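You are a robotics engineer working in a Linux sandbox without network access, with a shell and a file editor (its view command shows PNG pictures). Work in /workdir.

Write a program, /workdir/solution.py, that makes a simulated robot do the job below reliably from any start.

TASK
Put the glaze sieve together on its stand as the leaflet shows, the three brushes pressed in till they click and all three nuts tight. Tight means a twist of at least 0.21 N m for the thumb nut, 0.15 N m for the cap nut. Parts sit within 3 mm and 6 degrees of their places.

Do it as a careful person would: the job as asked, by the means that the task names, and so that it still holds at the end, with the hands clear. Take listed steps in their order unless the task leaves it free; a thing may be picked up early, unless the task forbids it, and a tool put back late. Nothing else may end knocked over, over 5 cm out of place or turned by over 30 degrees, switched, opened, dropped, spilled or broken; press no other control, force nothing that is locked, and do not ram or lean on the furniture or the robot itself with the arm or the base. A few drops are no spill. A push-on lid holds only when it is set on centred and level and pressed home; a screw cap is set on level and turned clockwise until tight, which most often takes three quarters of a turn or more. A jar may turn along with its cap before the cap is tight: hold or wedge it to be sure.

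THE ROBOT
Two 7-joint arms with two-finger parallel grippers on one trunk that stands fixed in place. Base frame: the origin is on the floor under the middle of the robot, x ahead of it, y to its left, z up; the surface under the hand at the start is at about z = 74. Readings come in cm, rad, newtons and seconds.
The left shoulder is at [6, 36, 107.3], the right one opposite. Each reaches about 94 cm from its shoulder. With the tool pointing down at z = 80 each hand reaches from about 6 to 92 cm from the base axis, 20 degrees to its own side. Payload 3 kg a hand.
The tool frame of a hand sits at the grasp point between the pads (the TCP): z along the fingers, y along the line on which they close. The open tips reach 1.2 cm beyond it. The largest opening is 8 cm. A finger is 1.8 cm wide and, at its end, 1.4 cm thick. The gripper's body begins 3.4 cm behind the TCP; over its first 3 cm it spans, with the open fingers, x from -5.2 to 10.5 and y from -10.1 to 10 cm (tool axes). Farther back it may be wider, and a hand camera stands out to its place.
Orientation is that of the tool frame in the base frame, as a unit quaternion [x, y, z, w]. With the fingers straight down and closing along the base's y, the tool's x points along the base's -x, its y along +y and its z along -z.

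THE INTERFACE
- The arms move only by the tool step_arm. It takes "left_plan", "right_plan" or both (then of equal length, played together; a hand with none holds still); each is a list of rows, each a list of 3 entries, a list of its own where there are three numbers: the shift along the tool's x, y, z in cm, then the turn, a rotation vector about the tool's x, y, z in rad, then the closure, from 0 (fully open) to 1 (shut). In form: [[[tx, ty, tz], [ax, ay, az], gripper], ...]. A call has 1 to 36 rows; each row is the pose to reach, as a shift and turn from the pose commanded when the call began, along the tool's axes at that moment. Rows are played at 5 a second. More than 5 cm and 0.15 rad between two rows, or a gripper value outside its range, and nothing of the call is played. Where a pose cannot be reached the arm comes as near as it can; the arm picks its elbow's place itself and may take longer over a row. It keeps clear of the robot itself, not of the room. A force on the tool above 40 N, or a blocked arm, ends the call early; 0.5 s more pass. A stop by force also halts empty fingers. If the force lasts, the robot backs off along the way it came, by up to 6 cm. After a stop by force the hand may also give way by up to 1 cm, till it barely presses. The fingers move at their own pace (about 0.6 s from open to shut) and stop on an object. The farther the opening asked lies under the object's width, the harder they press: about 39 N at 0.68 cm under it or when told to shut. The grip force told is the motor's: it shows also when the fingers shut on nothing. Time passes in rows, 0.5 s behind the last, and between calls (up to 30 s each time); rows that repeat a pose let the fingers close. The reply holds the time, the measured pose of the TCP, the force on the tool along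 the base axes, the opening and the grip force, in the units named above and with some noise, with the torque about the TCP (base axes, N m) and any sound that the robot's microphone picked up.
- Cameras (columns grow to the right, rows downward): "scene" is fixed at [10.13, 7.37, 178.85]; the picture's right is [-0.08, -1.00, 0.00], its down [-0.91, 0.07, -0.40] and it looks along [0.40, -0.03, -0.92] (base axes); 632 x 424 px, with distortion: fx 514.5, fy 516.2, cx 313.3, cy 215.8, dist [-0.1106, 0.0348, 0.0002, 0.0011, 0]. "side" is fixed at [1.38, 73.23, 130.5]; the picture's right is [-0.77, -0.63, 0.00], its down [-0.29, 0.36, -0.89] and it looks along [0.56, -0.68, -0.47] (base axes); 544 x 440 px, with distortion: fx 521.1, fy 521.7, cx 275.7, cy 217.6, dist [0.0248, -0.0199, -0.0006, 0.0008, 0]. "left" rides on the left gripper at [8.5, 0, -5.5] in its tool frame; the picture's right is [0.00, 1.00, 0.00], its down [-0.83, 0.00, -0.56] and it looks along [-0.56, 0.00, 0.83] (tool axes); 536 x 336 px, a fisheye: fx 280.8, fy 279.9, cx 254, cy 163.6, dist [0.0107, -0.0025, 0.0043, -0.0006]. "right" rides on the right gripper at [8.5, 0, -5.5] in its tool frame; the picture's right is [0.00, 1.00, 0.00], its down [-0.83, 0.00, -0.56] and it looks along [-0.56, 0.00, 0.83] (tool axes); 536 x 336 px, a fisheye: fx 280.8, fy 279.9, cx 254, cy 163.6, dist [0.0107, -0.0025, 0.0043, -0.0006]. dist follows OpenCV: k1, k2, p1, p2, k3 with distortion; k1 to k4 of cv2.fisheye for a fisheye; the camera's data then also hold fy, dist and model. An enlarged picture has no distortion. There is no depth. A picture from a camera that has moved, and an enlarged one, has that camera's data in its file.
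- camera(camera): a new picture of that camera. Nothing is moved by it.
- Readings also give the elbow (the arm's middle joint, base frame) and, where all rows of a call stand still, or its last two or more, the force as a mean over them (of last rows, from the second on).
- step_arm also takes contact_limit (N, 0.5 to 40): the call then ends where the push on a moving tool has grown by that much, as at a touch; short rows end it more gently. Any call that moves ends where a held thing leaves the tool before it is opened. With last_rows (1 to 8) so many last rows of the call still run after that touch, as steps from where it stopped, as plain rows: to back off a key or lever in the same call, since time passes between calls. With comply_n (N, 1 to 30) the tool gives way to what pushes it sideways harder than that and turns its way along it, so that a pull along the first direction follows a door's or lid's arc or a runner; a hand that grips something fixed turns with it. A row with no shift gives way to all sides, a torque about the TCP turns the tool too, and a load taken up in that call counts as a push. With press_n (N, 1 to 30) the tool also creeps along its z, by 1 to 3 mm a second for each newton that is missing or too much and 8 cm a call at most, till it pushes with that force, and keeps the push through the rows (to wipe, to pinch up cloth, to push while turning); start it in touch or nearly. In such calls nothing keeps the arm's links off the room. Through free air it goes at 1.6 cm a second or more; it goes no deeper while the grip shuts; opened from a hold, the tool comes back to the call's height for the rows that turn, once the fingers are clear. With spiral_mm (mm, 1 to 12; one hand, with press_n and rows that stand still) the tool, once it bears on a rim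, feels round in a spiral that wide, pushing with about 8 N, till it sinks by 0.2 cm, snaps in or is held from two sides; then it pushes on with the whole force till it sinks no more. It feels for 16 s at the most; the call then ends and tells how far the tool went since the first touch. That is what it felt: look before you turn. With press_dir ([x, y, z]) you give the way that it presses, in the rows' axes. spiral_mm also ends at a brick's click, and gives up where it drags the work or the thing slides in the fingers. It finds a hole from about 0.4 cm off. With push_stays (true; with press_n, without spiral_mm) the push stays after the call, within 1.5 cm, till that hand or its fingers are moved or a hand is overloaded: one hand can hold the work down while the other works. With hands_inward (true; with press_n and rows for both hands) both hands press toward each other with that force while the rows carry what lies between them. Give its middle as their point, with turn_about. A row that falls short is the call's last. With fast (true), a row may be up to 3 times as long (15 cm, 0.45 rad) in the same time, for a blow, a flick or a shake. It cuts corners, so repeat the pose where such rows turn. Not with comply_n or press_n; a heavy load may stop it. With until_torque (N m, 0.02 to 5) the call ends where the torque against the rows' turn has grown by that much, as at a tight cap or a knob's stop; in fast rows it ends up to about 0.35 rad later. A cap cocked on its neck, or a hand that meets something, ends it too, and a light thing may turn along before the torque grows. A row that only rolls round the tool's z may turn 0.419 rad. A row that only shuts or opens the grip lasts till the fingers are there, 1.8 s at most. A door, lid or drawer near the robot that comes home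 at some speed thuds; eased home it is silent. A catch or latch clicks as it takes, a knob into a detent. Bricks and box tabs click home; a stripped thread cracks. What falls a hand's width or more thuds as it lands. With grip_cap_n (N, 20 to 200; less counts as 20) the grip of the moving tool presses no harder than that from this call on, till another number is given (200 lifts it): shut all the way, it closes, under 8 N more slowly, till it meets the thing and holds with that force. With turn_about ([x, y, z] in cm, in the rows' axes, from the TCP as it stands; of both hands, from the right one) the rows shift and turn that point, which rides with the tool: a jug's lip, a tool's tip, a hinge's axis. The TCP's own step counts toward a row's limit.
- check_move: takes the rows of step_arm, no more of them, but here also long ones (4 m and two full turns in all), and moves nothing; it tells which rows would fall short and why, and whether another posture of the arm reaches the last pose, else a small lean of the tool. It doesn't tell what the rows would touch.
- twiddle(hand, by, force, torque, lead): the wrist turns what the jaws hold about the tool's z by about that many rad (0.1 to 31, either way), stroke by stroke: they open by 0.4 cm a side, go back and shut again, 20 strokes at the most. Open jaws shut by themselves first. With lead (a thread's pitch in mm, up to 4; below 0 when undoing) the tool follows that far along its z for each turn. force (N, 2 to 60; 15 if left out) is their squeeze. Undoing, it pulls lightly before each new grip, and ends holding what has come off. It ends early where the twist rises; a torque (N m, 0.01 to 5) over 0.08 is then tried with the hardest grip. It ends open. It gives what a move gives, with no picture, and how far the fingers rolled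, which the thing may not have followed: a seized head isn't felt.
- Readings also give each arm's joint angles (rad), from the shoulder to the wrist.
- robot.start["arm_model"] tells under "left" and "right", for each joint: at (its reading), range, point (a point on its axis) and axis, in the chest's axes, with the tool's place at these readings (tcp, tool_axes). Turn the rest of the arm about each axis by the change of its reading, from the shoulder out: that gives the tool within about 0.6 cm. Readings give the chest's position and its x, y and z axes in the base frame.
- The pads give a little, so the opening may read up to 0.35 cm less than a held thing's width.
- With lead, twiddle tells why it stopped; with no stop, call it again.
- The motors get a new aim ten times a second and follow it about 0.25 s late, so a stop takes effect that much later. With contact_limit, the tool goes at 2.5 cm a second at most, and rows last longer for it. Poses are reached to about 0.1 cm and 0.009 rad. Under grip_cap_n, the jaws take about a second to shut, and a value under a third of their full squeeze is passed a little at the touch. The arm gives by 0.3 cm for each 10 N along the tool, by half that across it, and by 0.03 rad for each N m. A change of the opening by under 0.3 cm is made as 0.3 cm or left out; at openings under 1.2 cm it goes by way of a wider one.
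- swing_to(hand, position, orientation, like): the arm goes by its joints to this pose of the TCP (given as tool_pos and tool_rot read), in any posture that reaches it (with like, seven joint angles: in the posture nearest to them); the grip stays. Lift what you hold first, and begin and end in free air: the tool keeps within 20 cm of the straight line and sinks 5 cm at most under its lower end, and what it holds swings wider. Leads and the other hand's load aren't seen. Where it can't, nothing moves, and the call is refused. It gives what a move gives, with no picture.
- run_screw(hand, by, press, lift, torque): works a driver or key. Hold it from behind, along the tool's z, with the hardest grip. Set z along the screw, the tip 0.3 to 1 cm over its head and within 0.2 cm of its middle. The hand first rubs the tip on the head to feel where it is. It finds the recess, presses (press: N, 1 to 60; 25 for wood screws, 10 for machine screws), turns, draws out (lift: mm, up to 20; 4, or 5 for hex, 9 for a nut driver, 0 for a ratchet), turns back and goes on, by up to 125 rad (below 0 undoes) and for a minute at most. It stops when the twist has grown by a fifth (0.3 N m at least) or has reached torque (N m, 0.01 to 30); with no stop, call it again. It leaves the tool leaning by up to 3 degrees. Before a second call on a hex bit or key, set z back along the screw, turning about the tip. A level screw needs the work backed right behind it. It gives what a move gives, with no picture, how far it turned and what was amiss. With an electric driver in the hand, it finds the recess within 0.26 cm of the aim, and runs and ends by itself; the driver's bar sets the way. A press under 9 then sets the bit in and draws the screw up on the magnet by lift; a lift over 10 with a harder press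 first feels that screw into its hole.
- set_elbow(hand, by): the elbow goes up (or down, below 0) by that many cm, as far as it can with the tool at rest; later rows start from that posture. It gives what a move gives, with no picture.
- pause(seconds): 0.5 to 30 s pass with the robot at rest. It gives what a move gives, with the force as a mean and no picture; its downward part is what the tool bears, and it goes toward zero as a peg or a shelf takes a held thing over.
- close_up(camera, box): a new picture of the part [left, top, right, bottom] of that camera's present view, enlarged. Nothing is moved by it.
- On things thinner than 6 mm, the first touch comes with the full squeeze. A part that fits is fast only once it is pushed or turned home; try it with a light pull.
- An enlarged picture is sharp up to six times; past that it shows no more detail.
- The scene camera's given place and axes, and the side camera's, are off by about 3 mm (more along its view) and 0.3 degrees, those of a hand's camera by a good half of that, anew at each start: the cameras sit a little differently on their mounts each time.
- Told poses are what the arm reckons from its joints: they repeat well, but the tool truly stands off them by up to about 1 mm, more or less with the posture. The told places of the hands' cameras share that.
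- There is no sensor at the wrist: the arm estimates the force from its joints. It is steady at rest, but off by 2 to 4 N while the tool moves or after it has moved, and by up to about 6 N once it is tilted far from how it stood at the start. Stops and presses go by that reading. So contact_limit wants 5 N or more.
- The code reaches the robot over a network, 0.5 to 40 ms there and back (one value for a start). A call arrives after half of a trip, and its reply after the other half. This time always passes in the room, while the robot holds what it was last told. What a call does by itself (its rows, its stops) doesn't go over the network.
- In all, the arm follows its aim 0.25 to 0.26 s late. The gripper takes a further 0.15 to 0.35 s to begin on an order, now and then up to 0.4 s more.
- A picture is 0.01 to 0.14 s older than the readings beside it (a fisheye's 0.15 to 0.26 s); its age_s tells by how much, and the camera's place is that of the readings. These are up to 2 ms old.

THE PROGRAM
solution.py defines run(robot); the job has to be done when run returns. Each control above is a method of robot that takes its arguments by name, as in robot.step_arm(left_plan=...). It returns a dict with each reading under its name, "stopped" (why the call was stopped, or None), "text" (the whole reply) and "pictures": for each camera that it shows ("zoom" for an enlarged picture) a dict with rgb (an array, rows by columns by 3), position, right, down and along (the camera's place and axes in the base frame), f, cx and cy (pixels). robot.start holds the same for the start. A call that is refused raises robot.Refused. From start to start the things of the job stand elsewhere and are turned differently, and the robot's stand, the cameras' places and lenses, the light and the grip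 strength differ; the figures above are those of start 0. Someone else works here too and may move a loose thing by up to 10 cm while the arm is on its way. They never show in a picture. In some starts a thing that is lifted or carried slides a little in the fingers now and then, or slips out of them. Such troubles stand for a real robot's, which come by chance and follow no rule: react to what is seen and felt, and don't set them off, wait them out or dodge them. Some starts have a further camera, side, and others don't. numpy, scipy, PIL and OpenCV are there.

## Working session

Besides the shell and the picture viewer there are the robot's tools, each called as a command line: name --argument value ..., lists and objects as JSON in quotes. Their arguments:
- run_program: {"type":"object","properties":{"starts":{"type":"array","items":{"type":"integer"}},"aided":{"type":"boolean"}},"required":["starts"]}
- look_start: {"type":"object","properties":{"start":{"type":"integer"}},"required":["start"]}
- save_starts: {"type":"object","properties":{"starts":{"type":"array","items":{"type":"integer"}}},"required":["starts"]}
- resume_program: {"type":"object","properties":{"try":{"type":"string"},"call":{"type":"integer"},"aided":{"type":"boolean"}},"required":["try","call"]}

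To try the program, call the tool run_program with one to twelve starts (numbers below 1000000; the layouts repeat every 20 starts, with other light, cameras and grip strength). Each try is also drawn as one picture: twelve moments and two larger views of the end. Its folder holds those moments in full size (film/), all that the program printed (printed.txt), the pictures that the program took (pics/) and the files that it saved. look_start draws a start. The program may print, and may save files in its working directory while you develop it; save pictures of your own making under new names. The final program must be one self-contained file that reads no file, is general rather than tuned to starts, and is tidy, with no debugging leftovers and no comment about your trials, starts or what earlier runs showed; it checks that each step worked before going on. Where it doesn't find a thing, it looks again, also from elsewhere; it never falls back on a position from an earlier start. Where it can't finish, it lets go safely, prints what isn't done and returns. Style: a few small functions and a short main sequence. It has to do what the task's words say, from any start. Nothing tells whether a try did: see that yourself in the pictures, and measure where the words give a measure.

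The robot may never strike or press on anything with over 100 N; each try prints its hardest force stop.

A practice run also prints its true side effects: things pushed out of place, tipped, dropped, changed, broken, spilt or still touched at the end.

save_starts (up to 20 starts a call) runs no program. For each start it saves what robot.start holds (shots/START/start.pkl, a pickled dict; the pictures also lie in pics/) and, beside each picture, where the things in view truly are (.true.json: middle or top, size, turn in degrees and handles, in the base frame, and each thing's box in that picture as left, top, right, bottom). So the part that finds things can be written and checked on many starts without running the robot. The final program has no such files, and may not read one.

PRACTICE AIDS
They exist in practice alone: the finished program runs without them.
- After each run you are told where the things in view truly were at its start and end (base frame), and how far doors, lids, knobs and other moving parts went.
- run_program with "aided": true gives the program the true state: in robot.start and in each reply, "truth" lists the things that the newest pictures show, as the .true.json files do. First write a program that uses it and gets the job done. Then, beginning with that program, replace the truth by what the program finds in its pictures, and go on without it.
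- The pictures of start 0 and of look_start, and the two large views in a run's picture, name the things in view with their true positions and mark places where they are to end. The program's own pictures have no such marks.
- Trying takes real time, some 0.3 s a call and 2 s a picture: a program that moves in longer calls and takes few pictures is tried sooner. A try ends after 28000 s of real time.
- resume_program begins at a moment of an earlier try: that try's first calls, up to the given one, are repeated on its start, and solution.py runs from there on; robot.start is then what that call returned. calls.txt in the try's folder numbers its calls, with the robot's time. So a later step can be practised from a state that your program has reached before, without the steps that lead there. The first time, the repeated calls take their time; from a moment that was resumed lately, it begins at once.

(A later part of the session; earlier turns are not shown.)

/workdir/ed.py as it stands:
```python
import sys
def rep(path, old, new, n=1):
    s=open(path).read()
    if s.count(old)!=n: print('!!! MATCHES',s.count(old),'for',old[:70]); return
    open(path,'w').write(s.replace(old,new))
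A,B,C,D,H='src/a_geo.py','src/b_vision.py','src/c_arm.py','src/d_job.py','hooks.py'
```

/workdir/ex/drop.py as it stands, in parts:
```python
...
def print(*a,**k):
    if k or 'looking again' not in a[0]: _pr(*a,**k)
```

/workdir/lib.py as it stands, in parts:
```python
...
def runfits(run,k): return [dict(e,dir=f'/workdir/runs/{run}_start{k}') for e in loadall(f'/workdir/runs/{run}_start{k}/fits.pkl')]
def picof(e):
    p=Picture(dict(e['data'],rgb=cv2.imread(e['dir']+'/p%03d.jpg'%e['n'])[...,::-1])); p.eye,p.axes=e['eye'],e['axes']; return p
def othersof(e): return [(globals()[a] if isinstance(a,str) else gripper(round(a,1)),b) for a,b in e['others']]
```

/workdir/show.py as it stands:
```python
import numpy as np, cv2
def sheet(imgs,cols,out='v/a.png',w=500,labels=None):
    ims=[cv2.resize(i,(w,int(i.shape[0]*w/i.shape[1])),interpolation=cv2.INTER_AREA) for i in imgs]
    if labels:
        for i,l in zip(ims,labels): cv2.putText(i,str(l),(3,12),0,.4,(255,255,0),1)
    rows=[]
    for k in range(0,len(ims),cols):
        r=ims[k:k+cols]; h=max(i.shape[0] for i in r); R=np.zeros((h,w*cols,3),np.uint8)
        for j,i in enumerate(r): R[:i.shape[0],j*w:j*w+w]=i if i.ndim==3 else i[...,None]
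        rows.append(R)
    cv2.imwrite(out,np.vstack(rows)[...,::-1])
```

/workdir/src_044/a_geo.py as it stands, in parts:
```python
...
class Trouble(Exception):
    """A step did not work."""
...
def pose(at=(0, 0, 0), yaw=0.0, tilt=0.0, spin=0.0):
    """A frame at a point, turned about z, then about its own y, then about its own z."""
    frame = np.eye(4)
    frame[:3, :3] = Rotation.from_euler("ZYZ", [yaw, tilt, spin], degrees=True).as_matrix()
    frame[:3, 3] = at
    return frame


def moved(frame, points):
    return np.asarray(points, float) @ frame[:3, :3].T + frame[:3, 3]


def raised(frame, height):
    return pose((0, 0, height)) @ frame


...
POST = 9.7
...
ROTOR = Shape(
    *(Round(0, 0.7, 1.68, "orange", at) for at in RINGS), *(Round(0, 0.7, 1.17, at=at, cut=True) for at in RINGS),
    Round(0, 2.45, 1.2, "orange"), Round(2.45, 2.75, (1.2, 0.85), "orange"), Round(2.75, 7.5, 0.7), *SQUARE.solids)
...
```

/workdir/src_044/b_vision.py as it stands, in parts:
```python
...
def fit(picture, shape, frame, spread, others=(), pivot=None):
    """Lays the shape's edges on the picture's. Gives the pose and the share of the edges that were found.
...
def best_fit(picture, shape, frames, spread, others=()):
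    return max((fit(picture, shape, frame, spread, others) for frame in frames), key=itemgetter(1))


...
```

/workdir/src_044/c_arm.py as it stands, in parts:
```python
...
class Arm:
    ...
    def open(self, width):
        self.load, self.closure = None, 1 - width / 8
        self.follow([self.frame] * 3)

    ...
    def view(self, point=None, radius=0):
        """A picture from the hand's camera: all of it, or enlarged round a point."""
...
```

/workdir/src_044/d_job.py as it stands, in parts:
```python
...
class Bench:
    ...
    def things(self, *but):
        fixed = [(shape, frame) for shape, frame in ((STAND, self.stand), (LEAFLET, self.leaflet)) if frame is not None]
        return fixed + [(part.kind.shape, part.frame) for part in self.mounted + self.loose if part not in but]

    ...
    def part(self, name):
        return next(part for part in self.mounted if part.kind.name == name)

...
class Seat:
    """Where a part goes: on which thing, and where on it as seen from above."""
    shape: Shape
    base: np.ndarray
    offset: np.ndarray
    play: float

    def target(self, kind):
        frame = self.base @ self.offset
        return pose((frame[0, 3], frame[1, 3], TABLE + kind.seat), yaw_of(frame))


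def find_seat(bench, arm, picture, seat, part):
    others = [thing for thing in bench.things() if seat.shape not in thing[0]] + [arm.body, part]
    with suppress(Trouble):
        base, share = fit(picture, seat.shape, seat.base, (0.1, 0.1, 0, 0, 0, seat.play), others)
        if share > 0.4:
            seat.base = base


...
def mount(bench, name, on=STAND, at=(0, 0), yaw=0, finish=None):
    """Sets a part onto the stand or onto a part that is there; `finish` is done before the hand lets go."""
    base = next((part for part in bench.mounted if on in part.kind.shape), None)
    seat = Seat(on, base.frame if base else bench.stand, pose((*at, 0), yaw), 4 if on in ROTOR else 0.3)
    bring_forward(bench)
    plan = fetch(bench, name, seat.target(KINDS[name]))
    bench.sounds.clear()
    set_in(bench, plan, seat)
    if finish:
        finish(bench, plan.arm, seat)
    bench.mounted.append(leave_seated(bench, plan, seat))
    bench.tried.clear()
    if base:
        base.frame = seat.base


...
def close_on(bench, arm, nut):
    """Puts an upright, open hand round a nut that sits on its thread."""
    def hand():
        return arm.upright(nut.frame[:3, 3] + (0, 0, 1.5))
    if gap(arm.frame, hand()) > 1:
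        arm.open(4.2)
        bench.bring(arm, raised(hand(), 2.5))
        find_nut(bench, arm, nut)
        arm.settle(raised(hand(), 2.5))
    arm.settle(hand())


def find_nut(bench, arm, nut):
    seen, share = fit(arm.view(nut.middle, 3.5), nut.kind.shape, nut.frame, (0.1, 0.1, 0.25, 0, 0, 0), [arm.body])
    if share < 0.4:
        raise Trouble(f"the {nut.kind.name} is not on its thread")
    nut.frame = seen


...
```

```bash
cd /workdir && cat lib.py hooks.py src/hooks.py 2>/dev/null | head -170; ls runs | cut -c1-3 | uniq -c | tail; df -h /workdir | tail -1
```

```text
import pickle,glob,time,sys
from show import sheet
from dev import load
for f in ('a_geo','b_vision'): exec(open(f'/workdir/src/{f}.py').read())
np.set_printoptions(precision=2,suppress=True,linewidth=160)
K=[0,1,3,4,5,6,8,9,13,15,18]
def data(k): return pickle.load(open(f'/workdir/data/{k}.pkl','rb'))
SH={'mesh screen':SCREEN,'brush rotor':ROTOR,'sieve hopper':HOPPER,'sieve bridge':BRIDGE,'brass bush':BUSH,'sieve crank':CRANK,'sieve brush':BRUSH,'thumb nut':NUT,'cap nut':CAP}
def tpose(t):
    F=pose(t['centre'][:2]+[t['foot_top_z'][0]],t['yaw'])
    if t['name']=='brush rotor': F=F@pose((0,-.82,0),90)
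    if t['name']=='sieve crank': F=F@pose((-2.55,0,0))
    return F
def H(pr):
    F=np.eye(4); F[:3,3],F[:3,:3]=pr; return F
def draw(pic,things,others=(),s=2,crop=False):
    im=cv2.resize(np.uint8(pic.rgb.clip(0,255)),None,fx=s,fy=s,interpolation=cv2.INTER_CUBIC); U=[]
    for sh,F in things:
        p,_=sh.edges(.1*sh.radius**.5,moved(inv(F),pic.eye)); p=moved(F,p); p=p[pic.frames(p)]; p=p[pic.unhidden(p,list(things)+list(others))]
        for u in (pic.project(p)+.5)*s-.5: cv2.circle(im,tuple(np.rint(u*8).astype(int)),9,(0,255,0),-1,cv2.LINE_AA,3); U.append(u)
    if crop and U:
        U=np.array(U); c=(U.min(0)+U.max(0))/2; r=np.ptp(U,axis=0).max()*.6; im=cv2.getRectSubPix(im,(int(2*r),int(2*r)),tuple(c))
    return im
def calib(k):
    D=data(k); C={}
    for h in ('left','right'):
        e=D[h][1]; F=H(e['pose']); p=Picture(e['zoom']); G,s=fit(p,pads(e['w']),F,(.2,.2,.2,.15,.15,.15),pivot=pose(p.eye)); C[h]=inv(G)@F
    return C
def handpose(d):
    r,dn,al=(np.array(d[k]) for k in ('right','down','along')); a=np.arctan2(.562,.827)
    x=-np.cos(a)*dn-np.sin(a)*al; z=-np.sin(a)*dn+np.cos(a)*al; R=np.c_[x,r,z]; return H((d['position']-R@[8.5,0,-5.5],R))
def loadall(p):
    out=[]
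    with open(p,'rb') as f:
        while True:
            try: out.append(pickle.load(f))
            except EOFError: return out
def runfits(run,k): return [dict(e,dir=f'/workdir/runs/{run}_start{k}') for e in loadall(f'/workdir/runs/{run}_start{k}/fits.pkl')]
def picof(e):
    p=Picture(dict(e['data'],rgb=cv2.imread(e['dir']+'/p%03d.jpg'%e['n'])[...,::-1])); p.eye,p.axes=e['eye'],e['axes']; return p
def othersof(e): return [(globals()[a] if isinstance(a,str) else gripper(round(a,1)),b) for a,b in e['others']]


# ======== development hooks (not part of the final program)
import time as _t, pickle as _p, os as _os, traceback as _tb
np.set_printoptions(precision=2,suppress=True,linewidth=200)
_log=open('log.txt','w'); _T0=_t.time(); _N=[0]; _G={'depth':0}
def L(*a): print('%4d %4d'%(_t.time()-_T0,_G.get('sim',0)),*a,file=_log,flush=True)
def _f(F): return '%s y%.1f t%.1f'%(F[:3,3],wrap(yaw_of(F)),tilt_of(F))
_NAMES={id(v):k for k,v in list(globals().items()) if isinstance(v,Shape)}
_TN={'mesh screen':'SCREEN','brush rotor':'ROTOR','sieve hopper':'HOPPER','sieve bridge':'BRIDGE','brass bush':'BUSH','sieve crank':'CRANK','sieve brush':'BRUSH','thumb nut':'NUT','cap nut':'CAP'}
_fit=fit
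def fit(picture,shape,frame,spread,others=(),pivot=None):
    G,s=_fit(picture,shape,frame,spread,others,pivot); n=_NAMES.get(id(shape),'pads'); who=[s.name for s in _tb.extract_stack()[:-1] if s.name not in('<genexpr>','best_fit')][-1]
    if not hasattr(picture,'n'):
        _N[0]+=1; picture.n=_N[0]; cv2.imwrite('p%03d.jpg'%picture.n,np.uint8(picture.rgb.clip(0,255))[...,::-1],[1,93])
    with open('fits.pkl','ab') as f: _p.dump(dict(n=picture.n,data={k:v for k,v in picture.data.items() if k!='rgb'},eye=picture.eye,axes=picture.axes,shape=n,frame=frame,spread=spread,pivot=pivot,out=G,share=s,who=who,truth=_G.get('truth'),
        others=[(_NAMES.get(id(a)) or float(2*a.solids[3].hull.points[:,1].min()),b) for a,b in others]),f)
    if who not in('fit_leaning','readings_of','read_rotor','<listcomp>'):
        m=moved(G,shape.middle); tr=[t for t in _G.get('truth') or [] if _TN.get(t['name'])==n]; tr=min(tr,key=lambda t:norm(t['centre']-m)) if tr else None
        L('   fit',who,'p%03d'%picture.n,n,'%.2f'%s,_f(G),'d',G[:3,3]-frame[:3,3],'ERR %s y%d t%d'%(m-tr['centre'],tr['yaw'],tr['tilt']) if tr else '')
    return G,s
def _wrap(name,show):
    f=globals()[name]
    def g(*a,**k):
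        try: r=f(*a,**k)
        except Trouble as e: L(name,'TROUBLE',e); raise
        L(name,show(r,*a)); return r
    globals()[name]=g
_wrap('recognise',lambda r,p,kind,c,reach,*a:'p%03d %s r%d %.2f %s'%(getattr(p,'n',0),kind.name,reach,r[0],_f(r[1]) if r[1] is not None else c[:3,3]))
_wrap('in_reach',lambda r,b,pl:'%s %d %s'%(_tb.extract_stack()[-3].name,len(pl),r and '%s %.1f %s %s %s'%(r.part.kind.name,r.cost,r.arm.side,r.arm.coordinates(r.pick).round(),r.arm.coordinates(r.place).round())))
for _n in ('set_in','leave_seated','look_at','pick_up','stand_down','press_brush','crank_direction','slide','turn_to_helper','tighten','get_ready','free_hands'): _wrap(_n,lambda r,*a:'ok %.2f'%r if isinstance(r,float) else 'ok')
_wrap('aim',lambda r,b,arm,*a:'goal %s held %s'%(arm.coordinates(r),arm.held[:3,3]))
_wrap('press_bush',lambda r,b:[a.frame[2,3]-4 for a in b.arms])
_wrap('read_rotor',lambda r,b,*a:_f(b.part('rotor').frame))
_attempt=attempt
def attempt(bench,step):
    L('=== MOUNT',next(n for n,s in STEPS if s is step),'call',_G['calls']); _G['bench']=bench; return _attempt(bench,step)
class _Robot:
    def __init__(s,r): s.r=r; s.start=r.start; s.Refused=r.Refused; _G['calls']=0
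    def __getattr__(s,name):
        def f(**k):
            _G['calls']+=1
            try: r=getattr(s.r,name)(**k)
            except s.r.Refused as e: L('REFUSED',name,e); raise
            _G['sim']=r.get('time_s',_G.get('sim',0))
            if name in('camera','close_up'): _G['truth']=r.get('truth')
            h=k.get('hand') or ('left' if 'left_plan' in k else 'right')
            if name=='step_arm':
                with open('joints.pkl','ab') as jf: _p.dump((h,r[h+'_tool_pos'],r[h+'_tool_rot'],r[h+'_joint angles'],r[h+'_elbow']),jf)
            extra=[l.replace("out of reach, approached as far as the arm can","out of reach").replace("(1 is at the shoulder)","")[:150] for l in r['text'].split('\n') if not l.startswith(('left_','right_','chest','time_s','stops so far','left joints','right joints','hardest press'))]
            if name=='swing_to': L('SWING',h,r[h+'_tool_pos'])
            elif name=='set_elbow': L('  elbow',h,r[h+'_tool_pos'],np.array(r[h+'_joint angles'][:3]))
            elif name=='check_move':
                if 'short' in r['text']: L('  check',r['text'][:150])
            elif name in('step_arm','twiddle','pause') and (extra or k.get('press_n') or k.get('contact_limit',12)!=12):
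                L(' ',name,_G['calls'],h,{a:b for a,b in k.items() if a in('contact_limit','press_n','by')},r[h+'_tool_pos'],'F',r[h+'_ft_force'],'w',r[h+'_width'],extra)
            return r
        return f
_run=run
def run(robot):
    _run(_Robot(robot)); print('real %d s'%(_t.time()-_T0))
     10 035
      1 036
      8 037
      2 038
     12 039
     12 040
     12 041
      1 042
      1 043
     12 044
/dev/vda        252G  9.9G   72G  13% /
```

```bash
cd /workdir && W=230 ./lg 044 615 'MOUNT bridge' 50; echo; W=260 ./lg 044 511 'MOUNT tightening the cap' 30; cat runs/044_start511/printed.txt runs/044_start619/printed.txt
```

```text
 536 424 === MOUNT bridge call 287
 546 436 in_reach plan_to_seat 2 bridge 4.7 right [ 61. -27. 76. 98. 0. 35.] [52. 1. 89. 86. 0. 35.]
 548 439 elbow right [34.93, -54.97, 110.06] [-0.36 -0.67 -0.2 ]
 554 449 recognise p069 bridge r2 0.80 [ 60.86 -28.38 74. ] y97.9 t0.0
 554 449 look_at ok 0.10
 557 455 pick_up ok
 567 465 fit aim p070 BRIDGE 0.89 [51.92 -0.07 91.05] y86.4 t0.3 d [ 0.03 -0.04 -0.1 ] ERR [ 0.12 0.03 -0.05] y86 t0
 568 465 fit find_seat p070 STAND 0.57 [51.64 -0.03 74. ] y-3.8 t0.0 d [-0.19 0.07 0. ] 
 568 465 aim goal [51.64 0.98 88.85 86. 0.03 34.71] held [-0.22 -0.07 2.1 ]
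 571 468 fit aim p071 BRIDGE 0.87 [51.64 -0.1 90.31] y86.3 t0.4 d [0.03 0.01 0.01] ERR [ 0.14 -0.01 -0.09] y86 t0
 572 468 fit find_seat p071 STAND 0.37 [51.39 -0.07 74. ] y-4.3 t0.0 d [-0.25 -0.04 0. ] 
 572 468 aim goal [51.62 0.99 88.84 86.12 0.24 34.82] held [-0.21 -0.1 2.09]
 576 472 step_arm 317 right {'cl': 10} [51.63, 1.06, 91.42] F [-2.6, 0.8, 2.3] w 3.39 ["row 7 (right hand): CONTACT
 579 475 fit aim p072 BRIDGE 0.88 [51.62 -0.04 91.18] y86.3 t0.3 d [ 0.01 0.01 -0. ] ERR [ 0.12 0.06 -0.12] y86 t0
 579 475 fit find_seat p072 STAND 0.48 [51.48 0.05 74. ] y-4.2 t0.0 d [-0.16 0.08 0. ] 
 579 475 aim goal [51.47 1.08 88.83 85.77 0.32 34.97] held [-0.21 -0.1 2.09]
 582 477 fit aim p073 BRIDGE 0.87 [51.49 0.01 90.28] y85.8 t0.3 d [-0.01 0.01 -0.01] ERR [ 0.09 0.01 -0.12] y86 t1
 583 477 fit find_seat p073 STAND 0.12 [51.48 0.08 74. ] y-4.3 t0.0 d [0.01 0.03 0. ] 
 583 477 aim goal [51.48 1.07 88.85 85.64 0.29 34.84] held [-0.22 -0.08 2.1 ]
 587 480 step_arm 325 right {'cl': 10} [51.46, 1.13, 91.41] F [-2.0, 0.7, 2.9] w 3.39 ["row 7 (right hand): CONTACT
 597 487 step_arm 326 right {'press_n': 9} [51.83, 1.07, 90.01] F [-2.6, 1.3, 4.2] w 3.39 ['the right tool went since the first touch: [0.38, -0.06, -1.4]', 'row 10 (right hand): it sank and bears again, or is held from two sides;
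 601 490 fit aim p074 BRIDGE 0.89 [51.46 -0.04 91.3 ] y85.7 t3.2 d [ 0.02 -0.06 0.13] ERR [ 0.06 -0. 0. ] y85 t4
 601 490 fit find_seat p074 STAND 0.38 [51.43 0.08 74. ] y-4.3 t0.0 d [-0.05 0.03 0. ] 
 601 490 aim goal [51.47 1.05 88.77 85.82 0.38 31.94] held [-0.09 -0.09 2.03]
 604 492 fit aim p075 BRIDGE 0.88 [51.51 0.07 90.3 ] y85.7 t0.4 d [ 0.01 0.02 -0. ] ERR [ 0.11 -0.02 -0.1 ] y85 t1
 605 492 fit find_seat p075 STAND 0.31 [51.27 0.06 74. ] y-4.6 t0.0 d [-0.21 0.01 0. ] 
 605 492 aim goal [51.47 1. 88.82 85.8 0.39 31.46] held [-0.14 -0.09 2.05]
 611 497 step_arm 336 right {'cl': 10} [51.51, 1.05, 91.41] F [-2.5, 0.4, 2.7] w 3.39 ["row 7 (right hand): CONTACT
 620 503 step_arm 337 right {'press_n': 9} [51.79, 0.97, 89.98] F [-1.9, 1.4, 0.1] w 3.39 ['the right tool went since the first touch: [0.29, -0.1, -1.42]', 'row 10 (right hand): it sank and bears again, or is held from two sides;
 621 505 set_in TROUBLE the bridge does not go in
 631 515 step_arm 342 right {'cl': 7} [57.01, -30.51, 75.84] F [-2.4, -0.1, 1.7] w 3.39 []
 636 520 recognise p076 bridge r2 0.80 [ 56.99 -31.34 74. ] y86.1 t0.0
 636 520 look_at ok 0.16
 636 520 stand_down ok
 640 530 elbow right [34.97, -54.84, 109.97] [-0.4 -0.67 -0.16]
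 640 530 free_hands ok
 711 583 elbow left [35.07, 54.96, 109.97] [-0.36 -0.67 -0.19]
 711 583 in_reach plan_to_seat 4 bridge 4.6 right [ 57. -30. 76. 86. 0. 35.] [52. 1. 89. 86. 0. 35.]
 718 594 recognise p103 bridge r2 0.81 [ 56.98 -31.35 74. ] y86.0 t0.0
 718 594 look_at ok 0.08
 722 601 pick_up ok
 737 612 fit aim p104 BRIDGE 0.87 [51.91 -0.13 91.05] y86.9 t0.6 d [ 0.09 -0.13 -0.13] ERR [ 0.11 0.07 -0.15] y86 t0
 737 612 fit find_seat p104 STAND 0.56 [51.84 -0.02 74. ] y-3.7 t0.0 d [0.01 0.08 0. ] 
 737 612 aim goal [51.88 1.09 88.81 86.15 0.6 34.76] held [-0.12 -0.05 2.11]
 740 614 fit aim p105 BRIDGE 0.89 [51.88 -0.03 90.26] y86.3 t0.5 d [ 0.01 -0.04 -0.01] ERR [ 0.08 0.07 -0.14] y86 t1
 740 614 fit find_seat p105 STAND 0.48 [51.98 0.1 74. ] y-3.7 t0.0 d [0.14 0.12 0. ] 
 740 614 aim goal [52.01 1.23 88.81 86.14 0.72 34.76] held [-0.1 -0.07 2.13]
 744 618 step_arm 420 right {'cl': 10} [52.0, 1.24, 91.34] F [-2.5, 0.8, 2.6] w 3.39 ["row 7 (right hand): CONTACT
 747 621 fit aim p106 BRIDGE 0.90 [51.97 0.1 91.23] y86.0 t0.2 d [0.03 0.03 0.02] ERR [ 0.07 -0. -0.07] y86 t1
 747 621 fit find_seat p106 STAND 0.40 [51.69 0.07 74. ] y-4.3 t0.0 d [-0.28 -0.03 0. ] 

1163 1209 === MOUNT tightening the cap nut call 608
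1168 1217 fit crank_direction p119 CRANK 0.46 [62.93 7.18 89.7 ] y125.9 t0.0 d [-0.14 0.19 0. ] ERR [ 0.04 -0.05 0.3 ] y126 t5
1168 1217 crank_direction ok -234.14
1174 1229 fit find_nut p120 CAP 0.67 [62.97 6.82 91.54] y10.9 t0.0 d [-0.06 -0.12 0.14] ERR [-0.02 -0.38 0.09] y-44 t0
1274 1304 twiddle 631 right {'by': 15} [62.98, 6.91, 92.98] F [-0.3, -0.9, 0.1] w 3.95 ['fingers rolled: 14.992', 'strokes: 6']
1277 1305 fit find_nut p121 CAP 0.77 [63.08 6.9 91.09] y10.9 t0.0 d [ 0.1 0.07 -0.45] ERR [ 0.08 -0.1 -0.16] y-180 t0
1386 1364 twiddle 637 right {'by': 15} [63.0, 6.95, 92.35] F [-0.8, -2.6, 1.0] w 3.99 ['fingers rolled: 14.992', 'strokes: 6']
1389 1365 fit find_nut p122 CAP 0.67 [63.01 6.95 90.87] y10.9 t0.0 d [-0.06 0.06 -0.22] ERR [ 0.12 -0.05 -0.08] y47 t0
1509 1424 twiddle 642 right {'by': 15} [62.82, 6.95, 92.41] F [0.1, -0.9, -0.4] w 3.99 ['stopped: the force on the tool passed its limit at 40 N (the readings are from after the stop); the commanded pose is now the measured one', 'fingers rolled: 9.948', 'stro
1512 1425 fit find_nut p123 CAP 0.79 [63.07 7.03 90.78] y10.9 t0.0 d [ 0.05 0.08 -0.09] ERR [ 0.08 -0.07 -0.07] y-172 t0
1540 1446 twiddle 651 right {'by': 15} [62.94, 6.91, 92.24] F [-1.1, -1.3, 0.4] w 3.88 ['fingers rolled: 0.192', 'strokes: 2', 'stopped: the twist at the wrist rose to the torque asked for']
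1542 1447 fit find_nut p124 CAP 0.68 [62.96 7.01 90.72] y10.9 t0.0 d [-0.11 -0.02 -0.06] ERR [-0.03 0.02 -0.13] y173 t0
1542 1447 tighten ok
1547 1459 === MOUNT turning the crank to the right call 657
1552 1468 fit crank_direction p125 CRANK 0.56 [62.91 7.07 89.7 ] y118.6 t0.0 d [-0.17 0.07 0. ] ERR [-0.01 0.11 0.1 ] y119 t0
1552 1468 crank_direction ok -241.41
1558 1480 fit find_nut p126 CAP 0.69 [63.02 6.95 90.73] y10.9 t0.0 d [ 0.06 -0.06 0.01] ERR [ 0.03 -0.05 -0.12] y173 t0
1585 1500 twiddle 670 right {'by': 3.4466689436887554} [62.94, 6.88, 92.26] F [0.8, -1.0, 0.7] w 4.06 ['fingers rolled: 3.456', 'strokes: 3']
1589 1509 fit crank_direction p127 CRANK 0.63 [62.95 6.99 89.7 ] y-77.9 t0.0 d [-0.13 -0. 0. ] ERR [-0.02 -0.1 0.1 ] y-78 t0
1589 1509 crank_direction ok -77.87
1589 1509 free_hands ok
the left hand was held up on its way; looking again
The sieve is together.
real 1589 s
the right hand was held up on its way; looking again
the crank slipped out of the fingers; looking again
The sieve is together.
real 1636 s
```

```bash
cd /workdir && cat > t60.py <<'E'
from lib import *
import os
for d in sorted(glob.glob('runs/0[34]*')):
    if not os.path.exists(d+'/fits.pkl'): continue
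    r,k=d[5:8],d.split('start')[1]
    try: E=runfits(r,k)
    except Exception as e: print(d,e); continue
    S=[e for e in E if e['who']=='find_seat' and e['truth']]
    if S: print(r,k,len(S),sorted({t['name'] for e in S for t in e['truth']}) if k=='500' else '')
E=runfits('044','500'); e=[e for e in E if e['who']=='measure_stand'][0]; print(e['truth'], e['out'])
E
OMP_NUM_THREADS=1 python3 t60.py | cut -c1-1500 | tr '\n' ';'
```

```text
032 103 2 ;032 109 7 ;032 112 2 ;032 115 10 ;033 101 17 ;033 104 12 ;033 109 10 ;033 112 10 ;033 115 2 ;033 116 2 ;034 101 37 ;034 104 12 ;034 109 31 ;034 112 29 ;034 115 10 ;034 116 4 ;035 205 27 ;035 206 59 ;035 207 29 ;035 208 23 ;035 210 63 ;035 211 23 ;035 213 29 ;035 216 31 ;035 218 33 ;037 112 10 ;037 204 10 ;037 205 10 ;037 206 10 ;037 210 10 ;037 211 10 ;037 216 6 ;037 218 10 ;038 206 29 ;038 210 27 ;039 300 33 ;039 301 27 ;039 302 29 ;039 303 34 ;039 304 35 ;039 308 31 ;039 309 29 ;039 312 27 ;039 314 27 ;039 315 31 ;039 317 31 ;039 319 29 ;044 500 31 ['brass bush', 'brush rotor', 'cap nut', 'catch bowl', 'leaflet', 'mesh screen', 'sieve bridge', 'sieve brush', 'sieve crank', 'sieve hopper', 'thumb nut'];044 501 27 ;044 508 33 ;044 511 27 ;044 514 27 ;044 606 27 ;044 609 31 ;044 612 33 ;044 613 27 ;044 615 37 ;044 617 31 ;044 619 27 ;[{'name': 'mesh screen', 'centre': [35.0, 27.5, 75.8], 'size': [12.2, 12.2, 3.6], 'yaw': 96.0, 'tilt': 0, 'foot_top_z': [74.0, 77.6]}, {'name': 'brush rotor', 'centre': [45.6, -13.3, 78.9], 'size': [9.1, 8.1, 9.7], 'yaw': -34.0, 'tilt': 0, 'foot_top_z': [74.0, 83.7]}, {'name': 'sieve hopper', 'centre': [54.1, 34.0, 77.0], 'size': [15.6, 15.6, 6.0], 'yaw': -86.0, 'tilt': 0, 'foot_top_z': [74.0, 80.0]}, {'name': 'sieve bridge', 'centre': [73.4, -25.4, 74.6], 'size': [22.4, 3.4, 1.2], 'yaw': 150.0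, 'tilt': 0, 'foot_top_z': [74.0, 75.2]}, {'name': 'brass bush', 'centre': [50.0, -30.1, 75.1], 'size': [3.0, 3.0, 2.2], 'yaw': 29.0, 'tilt': 0, 'foot_top_z': [74.0, 76.2]}, {'name': 'sieve crank', 'centre': [68.9, 4.3, 76.3], 'size': [7.4, 2.3, 4.6], 'yaw': -107.0, 'tilt': 0, 'foot_top_z': [74.0, 78.6]}, {'name': 'sieve brush', 'centre': [62.5, 11.1, 75.7], 'size': [2.8, 2.8, 3.4], 'yaw': -116.0, 'tilt': 0, 'foot_top_z': [74.0, 77.3]}, {'name': 'sieve brush', 'centre': [65.8, -7.2, 75.7], 'size': [2.8, 2.8, 3.4], 'yaw': -179.0, 'tilt': 0, 'foot_top_z': [74.0, 77.3]}, {'name': 'sieve brush', 'centre': [57.0, -12.2, 75.7], 'size': [2.8, 2.8, 3.4], 'yaw': 117.0, 'tilt': 0, 'foot_top_z': [74.0, 77.3]}, {'name': 'thumb nut', 'centre': [59.9, 21.5, 74.7], 'size': [3.0, 3.0, 1.5], 'yaw': -22.0, 'tilt': 0, 'foot_top_z': [74.0, 75.5]}, {'name': 'thumb nut', 'centre': [38.2, 9.0, 74.7], 'size': [3.0, 3.0, 1.5], 'yaw': -146.0, 'tilt': 0, 'foot_top_z': [74.0, 75.5]}, {'name': 'cap nut', 'centre': ; [ 0.11  0.99  0.    7.97]; [ 0.    0.    1.   74.  ]; [ 0.    0.    0.    1.  ]];
```

```bash
cd /workdir && cat > t60.py <<'E'
from lib import *
import os
from multiprocessing import Pool
TN={'SCREEN':'mesh screen','ROTOR':'brush rotor','HOPPER':'sieve hopper','BRIDGE':'sieve bridge','BUSH':'brass bush','NUT':'thumb nut','CAP':'cap nut'}
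VAR={'none':None,'now':(.1,0,False),'z.05':(.1,.05,False),'z.1':(.1,.1,False),'anch':(.1,0,True),'anch z.05':(.1,.05,True),'anch z.1':(.1,.1,True),'anch .06 z.06':(.06,.06,True)}
def work(d):
    r,k=d[5:8],d.split('start')[1]; E=runfits(r,k); out=[]
    if not any(e['shape']=='CAP' and e['who']=='find_nut' for e in E): return out
    final=[e['truth'] for e in E if e['who']=='crank_direction'][-1]
    if not final: return out
    groups=[]
    for a,b in zip(E,E[1:]):
        if a['who']=='aim' and b['who']=='find_seat' and a['shape'] in TN:
            if groups and groups[-1][-1][0]['shape']==a['shape'] and a['n']==groups[-1][-1][0]['n']+1: groups[-1].append((a,b))
            else: groups.append([(a,b)])
    for g in groups:
        n=g[0][0]['shape']; sh=globals()[n]
        if n=='ROTOR': continue
        for name,v in VAR.items():
            base=start=g[0][1]['frame']
            for i,(a,b) in enumerate(g):
                if v:
                    try:
                        B,s=fit(picof(b),globals()[b['shape']],start if v[2] else base,(v[0],v[0],v[1],0,0,b['spread'][5]),othersof(b))
                        if s>.4: base=B
                    except Trouble: pass
                m=moved(a['out'],sh.middle)
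                tr=[t for t in a['truth'] if t['name']==TN[n]]; fi=[t for t in final if t['name']==TN[n]]
                if not tr or not fi or i%2==0: continue
                tr=min(tr,key=lambda t:norm(t['centre']-m)); fi=min(fi,key=lambda t:norm(t['centre']-m))
                T=min((moved(base,(0,y,0)) for y in ((POST,-POST) if n=='NUT' else (0,))),key=lambda p:norm(p-m))
                out.append((r,k,n,i,name,norm(((T-fi['centre'])-(m-tr['centre']))[:2])))
    return out
ds=sorted(glob.glob('runs/03[589]*')+glob.glob('runs/044*'))
R=sum(Pool(2).map(work,ds),[]); pickle.dump(R,open('t60.pkl','wb'))
for n in TN:
    for name in VAR:
        x=np.array([r[5] for r in R if r[2]==n and r[4]==name])
        if len(x): print('%-7s %-14s n%3d mean %.3f p90 %.3f max %.3f  >.2: %d'%(n,name,len(x),x.mean(),np.percentile(x,90),x.max(),(x>.2).sum()))
E
time OMP_NUM_THREADS=1 timeout 570 python3 t60.py
```

```text
multiprocessing.pool.RemoteTraceback: 
"""
Traceback (most recent call last):
  File "/workdir/t60.py", line 9, in work
    final=[e['truth'] for e in E if e['who']=='crank_direction'][-1]
          ~~~~~~~~~~~~~~~~~~~~~~~~~~~~~~~~~~~~~~~~~~~~~~~~~~~~~~^^^^
IndexError: list index out of range
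"""

The above exception was the direct cause of the following exception:

Traceback (most recent call last):
  File "/workdir/t60.py", line 35, in <module>
    R=sum(Pool(2).map(work,ds),[]); pickle.dump(R,open('t60.pkl','wb'))
          ~~~~~~~~~~~^^^^^^^^^
IndexError: list index out of range

real	5m40.555s
user	9m9.628s
sys	0m7.941s
```

```bash
cd /workdir && python3 - <<'E'
s=open('t60.py').read()
s=s.replace("final=[e['truth'] for e in E if e['who']=='crank_direction'][-1]","final=([None]+[e['truth'] for e in E if e['who']=='crank_direction'])[-1]")
s=s.replace("Pool(2).map(work,ds)","Pool(2).map(work,ds,1)")
open('t60.py','w').write(s)
E
time OMP_NUM_THREADS=1 timeout 575 python3 t60.py
```

```text
SCREEN  none           n 26 mean 0.120 p90 0.184 max 0.278  >.2: 1
SCREEN  now            n 26 mean 0.107 p90 0.167 max 0.232  >.2: 1
SCREEN  z.05           n 26 mean 0.105 p90 0.167 max 0.209  >.2: 1
SCREEN  z.1            n 26 mean 0.104 p90 0.165 max 0.204  >.2: 1
SCREEN  anch           n 26 mean 0.109 p90 0.164 max 0.211  >.2: 1
SCREEN  anch z.05      n 26 mean 0.105 p90 0.163 max 0.202  >.2: 1
SCREEN  anch z.1       n 26 mean 0.104 p90 0.162 max 0.195  >.2: 0
SCREEN  anch .06 z.06  n 26 mean 0.105 p90 0.164 max 0.181  >.2: 0
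HOPPER  none           n 26 mean 0.174 p90 0.247 max 0.299  >.2: 9
HOPPER  now            n 26 mean 0.095 p90 0.163 max 0.232  >.2: 2
HOPPER  z.05           n 26 mean 0.102 p90 0.167 max 0.262  >.2: 2
HOPPER  z.1            n 26 mean 0.111 p90 0.177 max 0.251  >.2: 2
HOPPER  anch           n 26 mean 0.099 p90 0.162 max 0.224  >.2: 2
HOPPER  anch z.05      n 26 mean 0.102 p90 0.163 max 0.247  >.2: 2
HOPPER  anch z.1       n 26 mean 0.107 p90 0.163 max 0.250  >.2: 2
HOPPER  anch .06 z.06  n 26 mean 0.105 p90 0.174 max 0.235  >.2: 2
BRIDGE  none           n 30 mean 0.134 p90 0.231 max 0.253  >.2: 6
BRIDGE  now            n 30 mean 0.138 p90 0.399 max 0.546  >.2: 5
BRIDGE  z.05           n 30 mean 0.139 p90 0.388 max 0.527  >.2: 5
BRIDGE  z.1            n 30 mean 0.132 p90 0.247 max 0.532  >.2: 4
BRIDGE  anch           n 30 mean 0.122 p90 0.205 max 0.392  >.2: 4
BRIDGE  anch z.05      n 30 mean 0.121 p90 0.204 max 0.379  >.2: 4
BRIDGE  anch z.1       n 30 mean 0.117 p90 0.206 max 0.274  >.2: 4
BRIDGE  anch .06 z.06  n 30 mean 0.104 p90 0.164 max 0.230  >.2: 1
BUSH    none           n 26 mean 0.127 p90 0.198 max 0.224  >.2: 3
BUSH    now            n 26 mean 0.080 p90 0.150 max 0.161  >.2: 0
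BUSH    z.05           n 26 mean 0.089 p90 0.153 max 0.195  >.2: 0
BUSH    z.1            n 26 mean 0.089 p90 0.145 max 0.204  >.2: 1
BUSH    anch           n 26 mean 0.082 p90 0.151 max 0.207  >.2: 1
BUSH    anch z.05      n 26 mean 0.087 p90 0.155 max 0.209  >.2: 1
BUSH    anch z.1       n 26 mean 0.087 p90 0.142 max 0.188  >.2: 0
BUSH    anch .06 z.06  n 26 mean 0.092 p90 0.154 max 0.211  >.2: 1
NUT     none           n 61 mean 0.112 p90 0.182 max 0.294  >.2: 5
NUT     now            n 61 mean 0.128 p90 0.193 max 0.605  >.2: 5
NUT     z.05           n 61 mean 0.108 p90 0.172 max 0.207  >.2: 1
NUT     z.1            n 61 mean 0.105 p90 0.163 max 0.211  >.2: 2
NUT     anch           n 61 mean 0.114 p90 0.186 max 0.204  >.2: 2
NUT     anch z.05      n 61 mean 0.114 p90 0.181 max 0.241  >.2: 3
NUT     anch z.1       n 61 mean 0.108 p90 0.173 max 0.214  >.2: 3
NUT     anch .06 z.06  n 61 mean 0.108 p90 0.168 max 0.230  >.2: 4
CAP     none           n 40 mean 0.189 p90 0.295 max 0.380  >.2: 18
CAP     now            n 40 mean 0.214 p90 0.404 max 0.551  >.2: 16
CAP     z.05           n 40 mean 0.213 p90 0.355 max 0.417  >.2: 19
CAP     z.1            n 40 mean 0.242 p90 0.382 max 0.510  >.2: 25
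CAP     anch           n 40 mean 0.191 p90 0.326 max 0.421  >.2: 15
CAP     anch z.05      n 40 mean 0.199 p90 0.326 max 0.379  >.2: 17
CAP     anch z.1       n 40 mean 0.188 p90 0.311 max 0.344  >.2: 16
CAP     anch .06 z.06  n 40 mean 0.183 p90 0.301 max 0.329  >.2: 14
real	4m58.614s
user	9m8.967s
sys	0m7.628s
```

```bash
cd /workdir && cat > t61.py <<'E'
from lib import *
from multiprocessing import Pool
TN={'NUT':'thumb nut','CAP':'cap nut'}
VAR={'now':((0,),.1,.25),'2z':((0,-.4),.1,.25),'2z.15':((0,-.4),.15,.25),'3z.12':((0.3,-.1,-.5),.12,.2)}
def work(d):
    r,k=d[5:8],d.split('start')[1]; out=[]; rng=np.random.default_rng(int(k))
    for e in runfits(r,k):
        if e['who']!='find_nut': continue
        sh=globals()[e['shape']]; m=moved(e['out'],sh.middle); tr=[t for t in e['truth'] or [] if t['name']==TN[e['shape']]]
        if not tr: continue
        tr=min(tr,key=lambda t:norm(t['centre']-m))['centre']; p=picof(e); o=othersof(e)
        for pert in (0,1):
            F=pose(pert*rng.normal(size=3)*(.15,.15,.15))@e['frame']
            for name,(zs,a,b) in VAR.items():
                G,s=best_fit(p,sh,[raised(F,z) for z in zs],(a,a,b,0,0,0),o)
                out.append((e['shape'],pert,name,s,*(moved(G,sh.middle)-tr)))
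    return out
R=sum(Pool(2).map(work,sorted(glob.glob('runs/039*')+glob.glob('runs/044*')),1),[])
for n in TN:
  for pert in (0,1):
    for name in VAR:
        x=np.array([r[3:] for r in R if r[:3]==(n,pert,name)]); xy=norm(x[:,1:3],axis=1)
        print('%s %d %-7s n%3d share min %.2f p5 %.2f <.4: %d | xy mean %.3f max %.2f | z mean %.2f sd %.3f max %.2f min %.2f'%(n,pert,name,len(x),x[:,0].min(),np.percentile(x[:,0],5),(x[:,0]<.4).sum(),xy.mean(),xy.max(),x[:,3].mean(),x[:,3].std(),x[:,3].max(),x[:,3].min()))
E
time OMP_NUM_THREADS=1 timeout 575 python3 t61.py
```

```text
NUT 0 now     n201 share min 0.24 p5 0.65 <.4: 2 | xy mean 0.106 max 0.64 | z mean -0.08 sd 0.114 max 0.85 min -0.29
NUT 0 2z      n201 share min 0.27 p5 0.66 <.4: 1 | xy mean 0.115 max 0.70 | z mean -0.10 sd 0.078 max 0.49 min -0.29
NUT 0 2z.15   n201 share min 0.58 p5 0.66 <.4: 0 | xy mean 0.129 max 0.32 | z mean -0.12 sd 0.066 max 0.14 min -0.30
NUT 0 3z.12   n201 share min 0.30 p5 0.66 <.4: 1 | xy mean 0.127 max 0.77 | z mean -0.11 sd 0.102 max 0.82 min -0.29
NUT 1 now     n201 share min 0.23 p5 0.60 <.4: 3 | xy mean 0.135 max 0.76 | z mean -0.07 sd 0.126 max 0.71 min -0.33
NUT 1 2z      n201 share min 0.26 p5 0.63 <.4: 2 | xy mean 0.129 max 0.79 | z mean -0.09 sd 0.092 max 0.51 min -0.33
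NUT 1 2z.15   n201 share min 0.29 p5 0.66 <.4: 2 | xy mean 0.136 max 0.85 | z mean -0.11 sd 0.116 max 0.86 min -0.31
NUT 1 3z.12   n201 share min 0.27 p5 0.64 <.4: 2 | xy mean 0.129 max 0.78 | z mean -0.10 sd 0.100 max 0.81 min -0.29
CAP 0 now     n126 share min 0.58 p5 0.60 <.4: 0 | xy mean 0.093 max 0.39 | z mean -0.13 sd 0.082 max 0.12 min -0.33
CAP 0 2z      n126 share min 0.58 p5 0.61 <.4: 0 | xy mean 0.093 max 0.39 | z mean -0.13 sd 0.081 max 0.12 min -0.34
CAP 0 2z.15   n126 share min 0.60 p5 0.64 <.4: 0 | xy mean 0.131 max 0.44 | z mean -0.10 sd 0.112 max 0.20 min -0.33
CAP 0 3z.12   n126 share min 0.60 p5 0.63 <.4: 0 | xy mean 0.106 max 0.40 | z mean -0.12 sd 0.094 max 0.18 min -0.32
CAP 1 now     n126 share min 0.54 p5 0.61 <.4: 0 | xy mean 0.117 max 0.49 | z mean -0.13 sd 0.106 max 0.19 min -0.45
CAP 1 2z      n126 share min 0.54 p5 0.61 <.4: 0 | xy mean 0.116 max 0.49 | z mean -0.14 sd 0.107 max 0.19 min -0.50
CAP 1 2z.15   n126 share min 0.61 p5 0.63 <.4: 0 | xy mean 0.118 max 0.50 | z mean -0.11 sd 0.105 max 0.20 min -0.33
CAP 1 3z.12   n126 share min 0.50 p5 0.62 <.4: 0 | xy mean 0.114 max 0.50 | z mean -0.12 sd 0.103 max 0.21 min -0.38
real	2m40.881s
user	5m11.574s
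sys	0m0.287s
```

```bash
cd /workdir && python3 - <<'E'
from ed import *
rep(D,'''def find_nut(bench, arm, nut):
    seen, share = fit(arm.view(nut.middle, 3.5), nut.kind.shape, nut.frame, (0.1, 0.1, 0.25, 0, 0, 0), [arm.body])
    if share < 0.4:
        raise Trouble(f"the {nut.kind.name} is not on its thread")
    nut.frame = seen
''','''def find_nut(arm, nut):
    picture, guesses = arm.view(nut.middle, 3.5), (nut.frame, raised(nut.frame, -0.4))
    for aside, least in ((0.1, 0.56), (0.2, 0.4)):
        seen, share = best_fit(picture, nut.kind.shape, guesses, (aside, aside, 0.25, 0, 0, 0), [arm.body])
        if share > least:
            nut.frame = seen
            return
    raise Trouble(f"the {nut.kind.name} is not on its thread")
''')
rep(D,'find_nut(bench, arm, nut)','find_nut(arm, nut)',2)
rep(D,'''    offset: np.ndarray
    play: float
''','''    offset: np.ndarray
''')
rep(D,'''    others = [thing for thing in bench.things() if seat.shape not in thing[0]] + [arm.body, part]
    with suppress(Trouble):
        base, share = fit(picture, seat.shape, seat.base, (0.1, 0.1, 0, 0, 0, seat.play), others)
''','''    """Sees the thing that takes the part. The rotor can turn and rock; the others stay where they were set."""
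    others = [thing for thing in bench.things() if seat.shape not in thing[0]] + [arm.body, part]
    known = next(frame for shape, frame in bench.things() if seat.shape in shape)
    guess, spread = (seat.base, (0.1, 0.1, 0, 0, 0, 4)) if seat.shape in ROTOR else (known, (0.06, 0.06, 0.06, 0, 0, 0.3))
    with suppress(Trouble):
        base, share = fit(picture, seat.shape, guess, spread, others)
''')
rep(D,"pose((*at, 0), yaw), 4 if on in ROTOR else 0.3)","pose((*at, 0), yaw))")
rep(D,'''    if base:
        base.frame = seat.base''','''    if on in ROTOR:
        base.frame = seat.base''')
E
grep -n "free_hands ok" runs/044_start511/log.txt runs/044_start619/log.txt | head; for k in 511 619; do W=330 ./lg 044 $k '' 2000 | grep -B12 -m1 "free_hands ok"; echo; done
```

```text
runs/044_start511/log.txt:205: 674  609 free_hands ok
runs/044_start511/log.txt:337:1589 1509 free_hands ok
runs/044_start619/log.txt:193: 655  536 free_hands ok
runs/044_start619/log.txt:273:1087 1067 free_hands ok
runs/044_start619/log.txt:340:1636 1483 free_hands ok
 644 574 fit aim p076 BUSH 0.85 [63. 7.09 92.62] y-41.2 t0.3 d [0.01 0.02 0. ] ERR [-0.01 0.1 0.02] y-135 t1
 644 574 fit find_seat p076 BRIDGE 0.89 [63. 7.06 87. ] y-80.5 t0.0 d [-0.01 -0. 0. ] ERR [ 0. -0.04 0. ] y100 t0
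 644 574 aim goal [ 63.01 6.98 89.43 -71.04 -0.15 -0.9 ] held [0.12 0.02 2.43]
 654 584 step_arm 369 left {'cl': 10} [63.05, 7.04, 89.6] F [-2.8, 1.7, 5.2] w 2.9 []
 655 584 step_arm 370 left {'cl': 10} [63.08, 7.01, 89.59] F [-4.0, 4.4, 12.2] w 2.94 []
 657 585 set_in ok
 660 589 fit is_seated p077 BUSH 0.92 [63.05 7.08 87.08] y-41.2 t0.1 d [0.05 0.01 0.08] ERR [-0.05 -0.03 0.08] y-135 t0
 660 589 fit is_seated p077 BUSH 0.92 [63.05 7.08 87.09] y-41.2 t0.1 d [ 0.05 0.02 -0.08] ERR [-0.05 -0.02 0.09] y-135 t0
 660 589 leave_seated ok
 660 589 === MOUNT pressing the bush in call 375
 670 600 step_arm 382 left {'cl': 30} [63.07, 7.08, 90.58] F [-1.1, 0.0, 3.8] w 2.13 ["row 19 (left hand): CONTACT
 671 601 step_arm 383 left {} [62.94, 7.02, 90.59] F [-0.8, -0.2, 1.1] w 2.13 ['row 2 (left hand): the force on the tool passed its limit at 40 N (the readings are from after the stop); the commanded pose is now the mea']
 674 609 free_hands ok

 626 500 fit aim p074 BUSH 0.84 [55.43 5.26 92.63] y16.7 t0.3 d [0.01 0.01 0.04] ERR [ 0.04 -0.13 -0.07] y-120 t1
 626 500 fit find_seat p074 BRIDGE 0.85 [55.43 5.24 87. ] y86.3 t0.0 d [0.02 0. 0. ] ERR [ 0.03 -0.06 0. ] y86 t0
 626 500 aim goal [55.44 5.18 89.55 86.68 -0.05 -1.1 ] held [-0.01 0.02 2.55]
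 635 510 step_arm 320 right {'cl': 10} [55.51, 5.14, 89.56] F [0.4, 0.1, 2.8] w 2.9 []
 636 510 step_arm 321 right {'cl': 10} [55.51, 5.16, 89.54] F [1.0, -1.6, 6.5] w 2.9 []
 638 511 set_in ok
 641 515 fit is_seated p075 BUSH 0.90 [55.46 5.34 86.96] y16.8 t0.6 d [ 0.03 0.1 -0.04] ERR [ 0.07 -0.05 -0.04] y-120 t0
 641 515 fit is_seated p075 BUSH 0.90 [55.46 5.34 86.96] y16.8 t0.6 d [ 0.03 0.1 -0.02] ERR [ 0.07 -0.05 -0.04] y-120 t0
 641 515 leave_seated ok
 641 515 === MOUNT pressing the bush in call 326
 651 527 step_arm 333 right {'cl': 30} [55.48, 5.24, 90.56] F [0.4, -0.5, 1.1] w 2.09 ["row 19 (right hand): CONTACT
 651 528 step_arm 334 right {} [55.43, 5.21, 90.51] F [0.2, -0.2, 0.4] w 2.12 ['row 1 (right hand): the force on the tool passed its limit at 40 N (the readings are from after the stop); the commanded pose is now the me']
 655 536 free_hands ok
```

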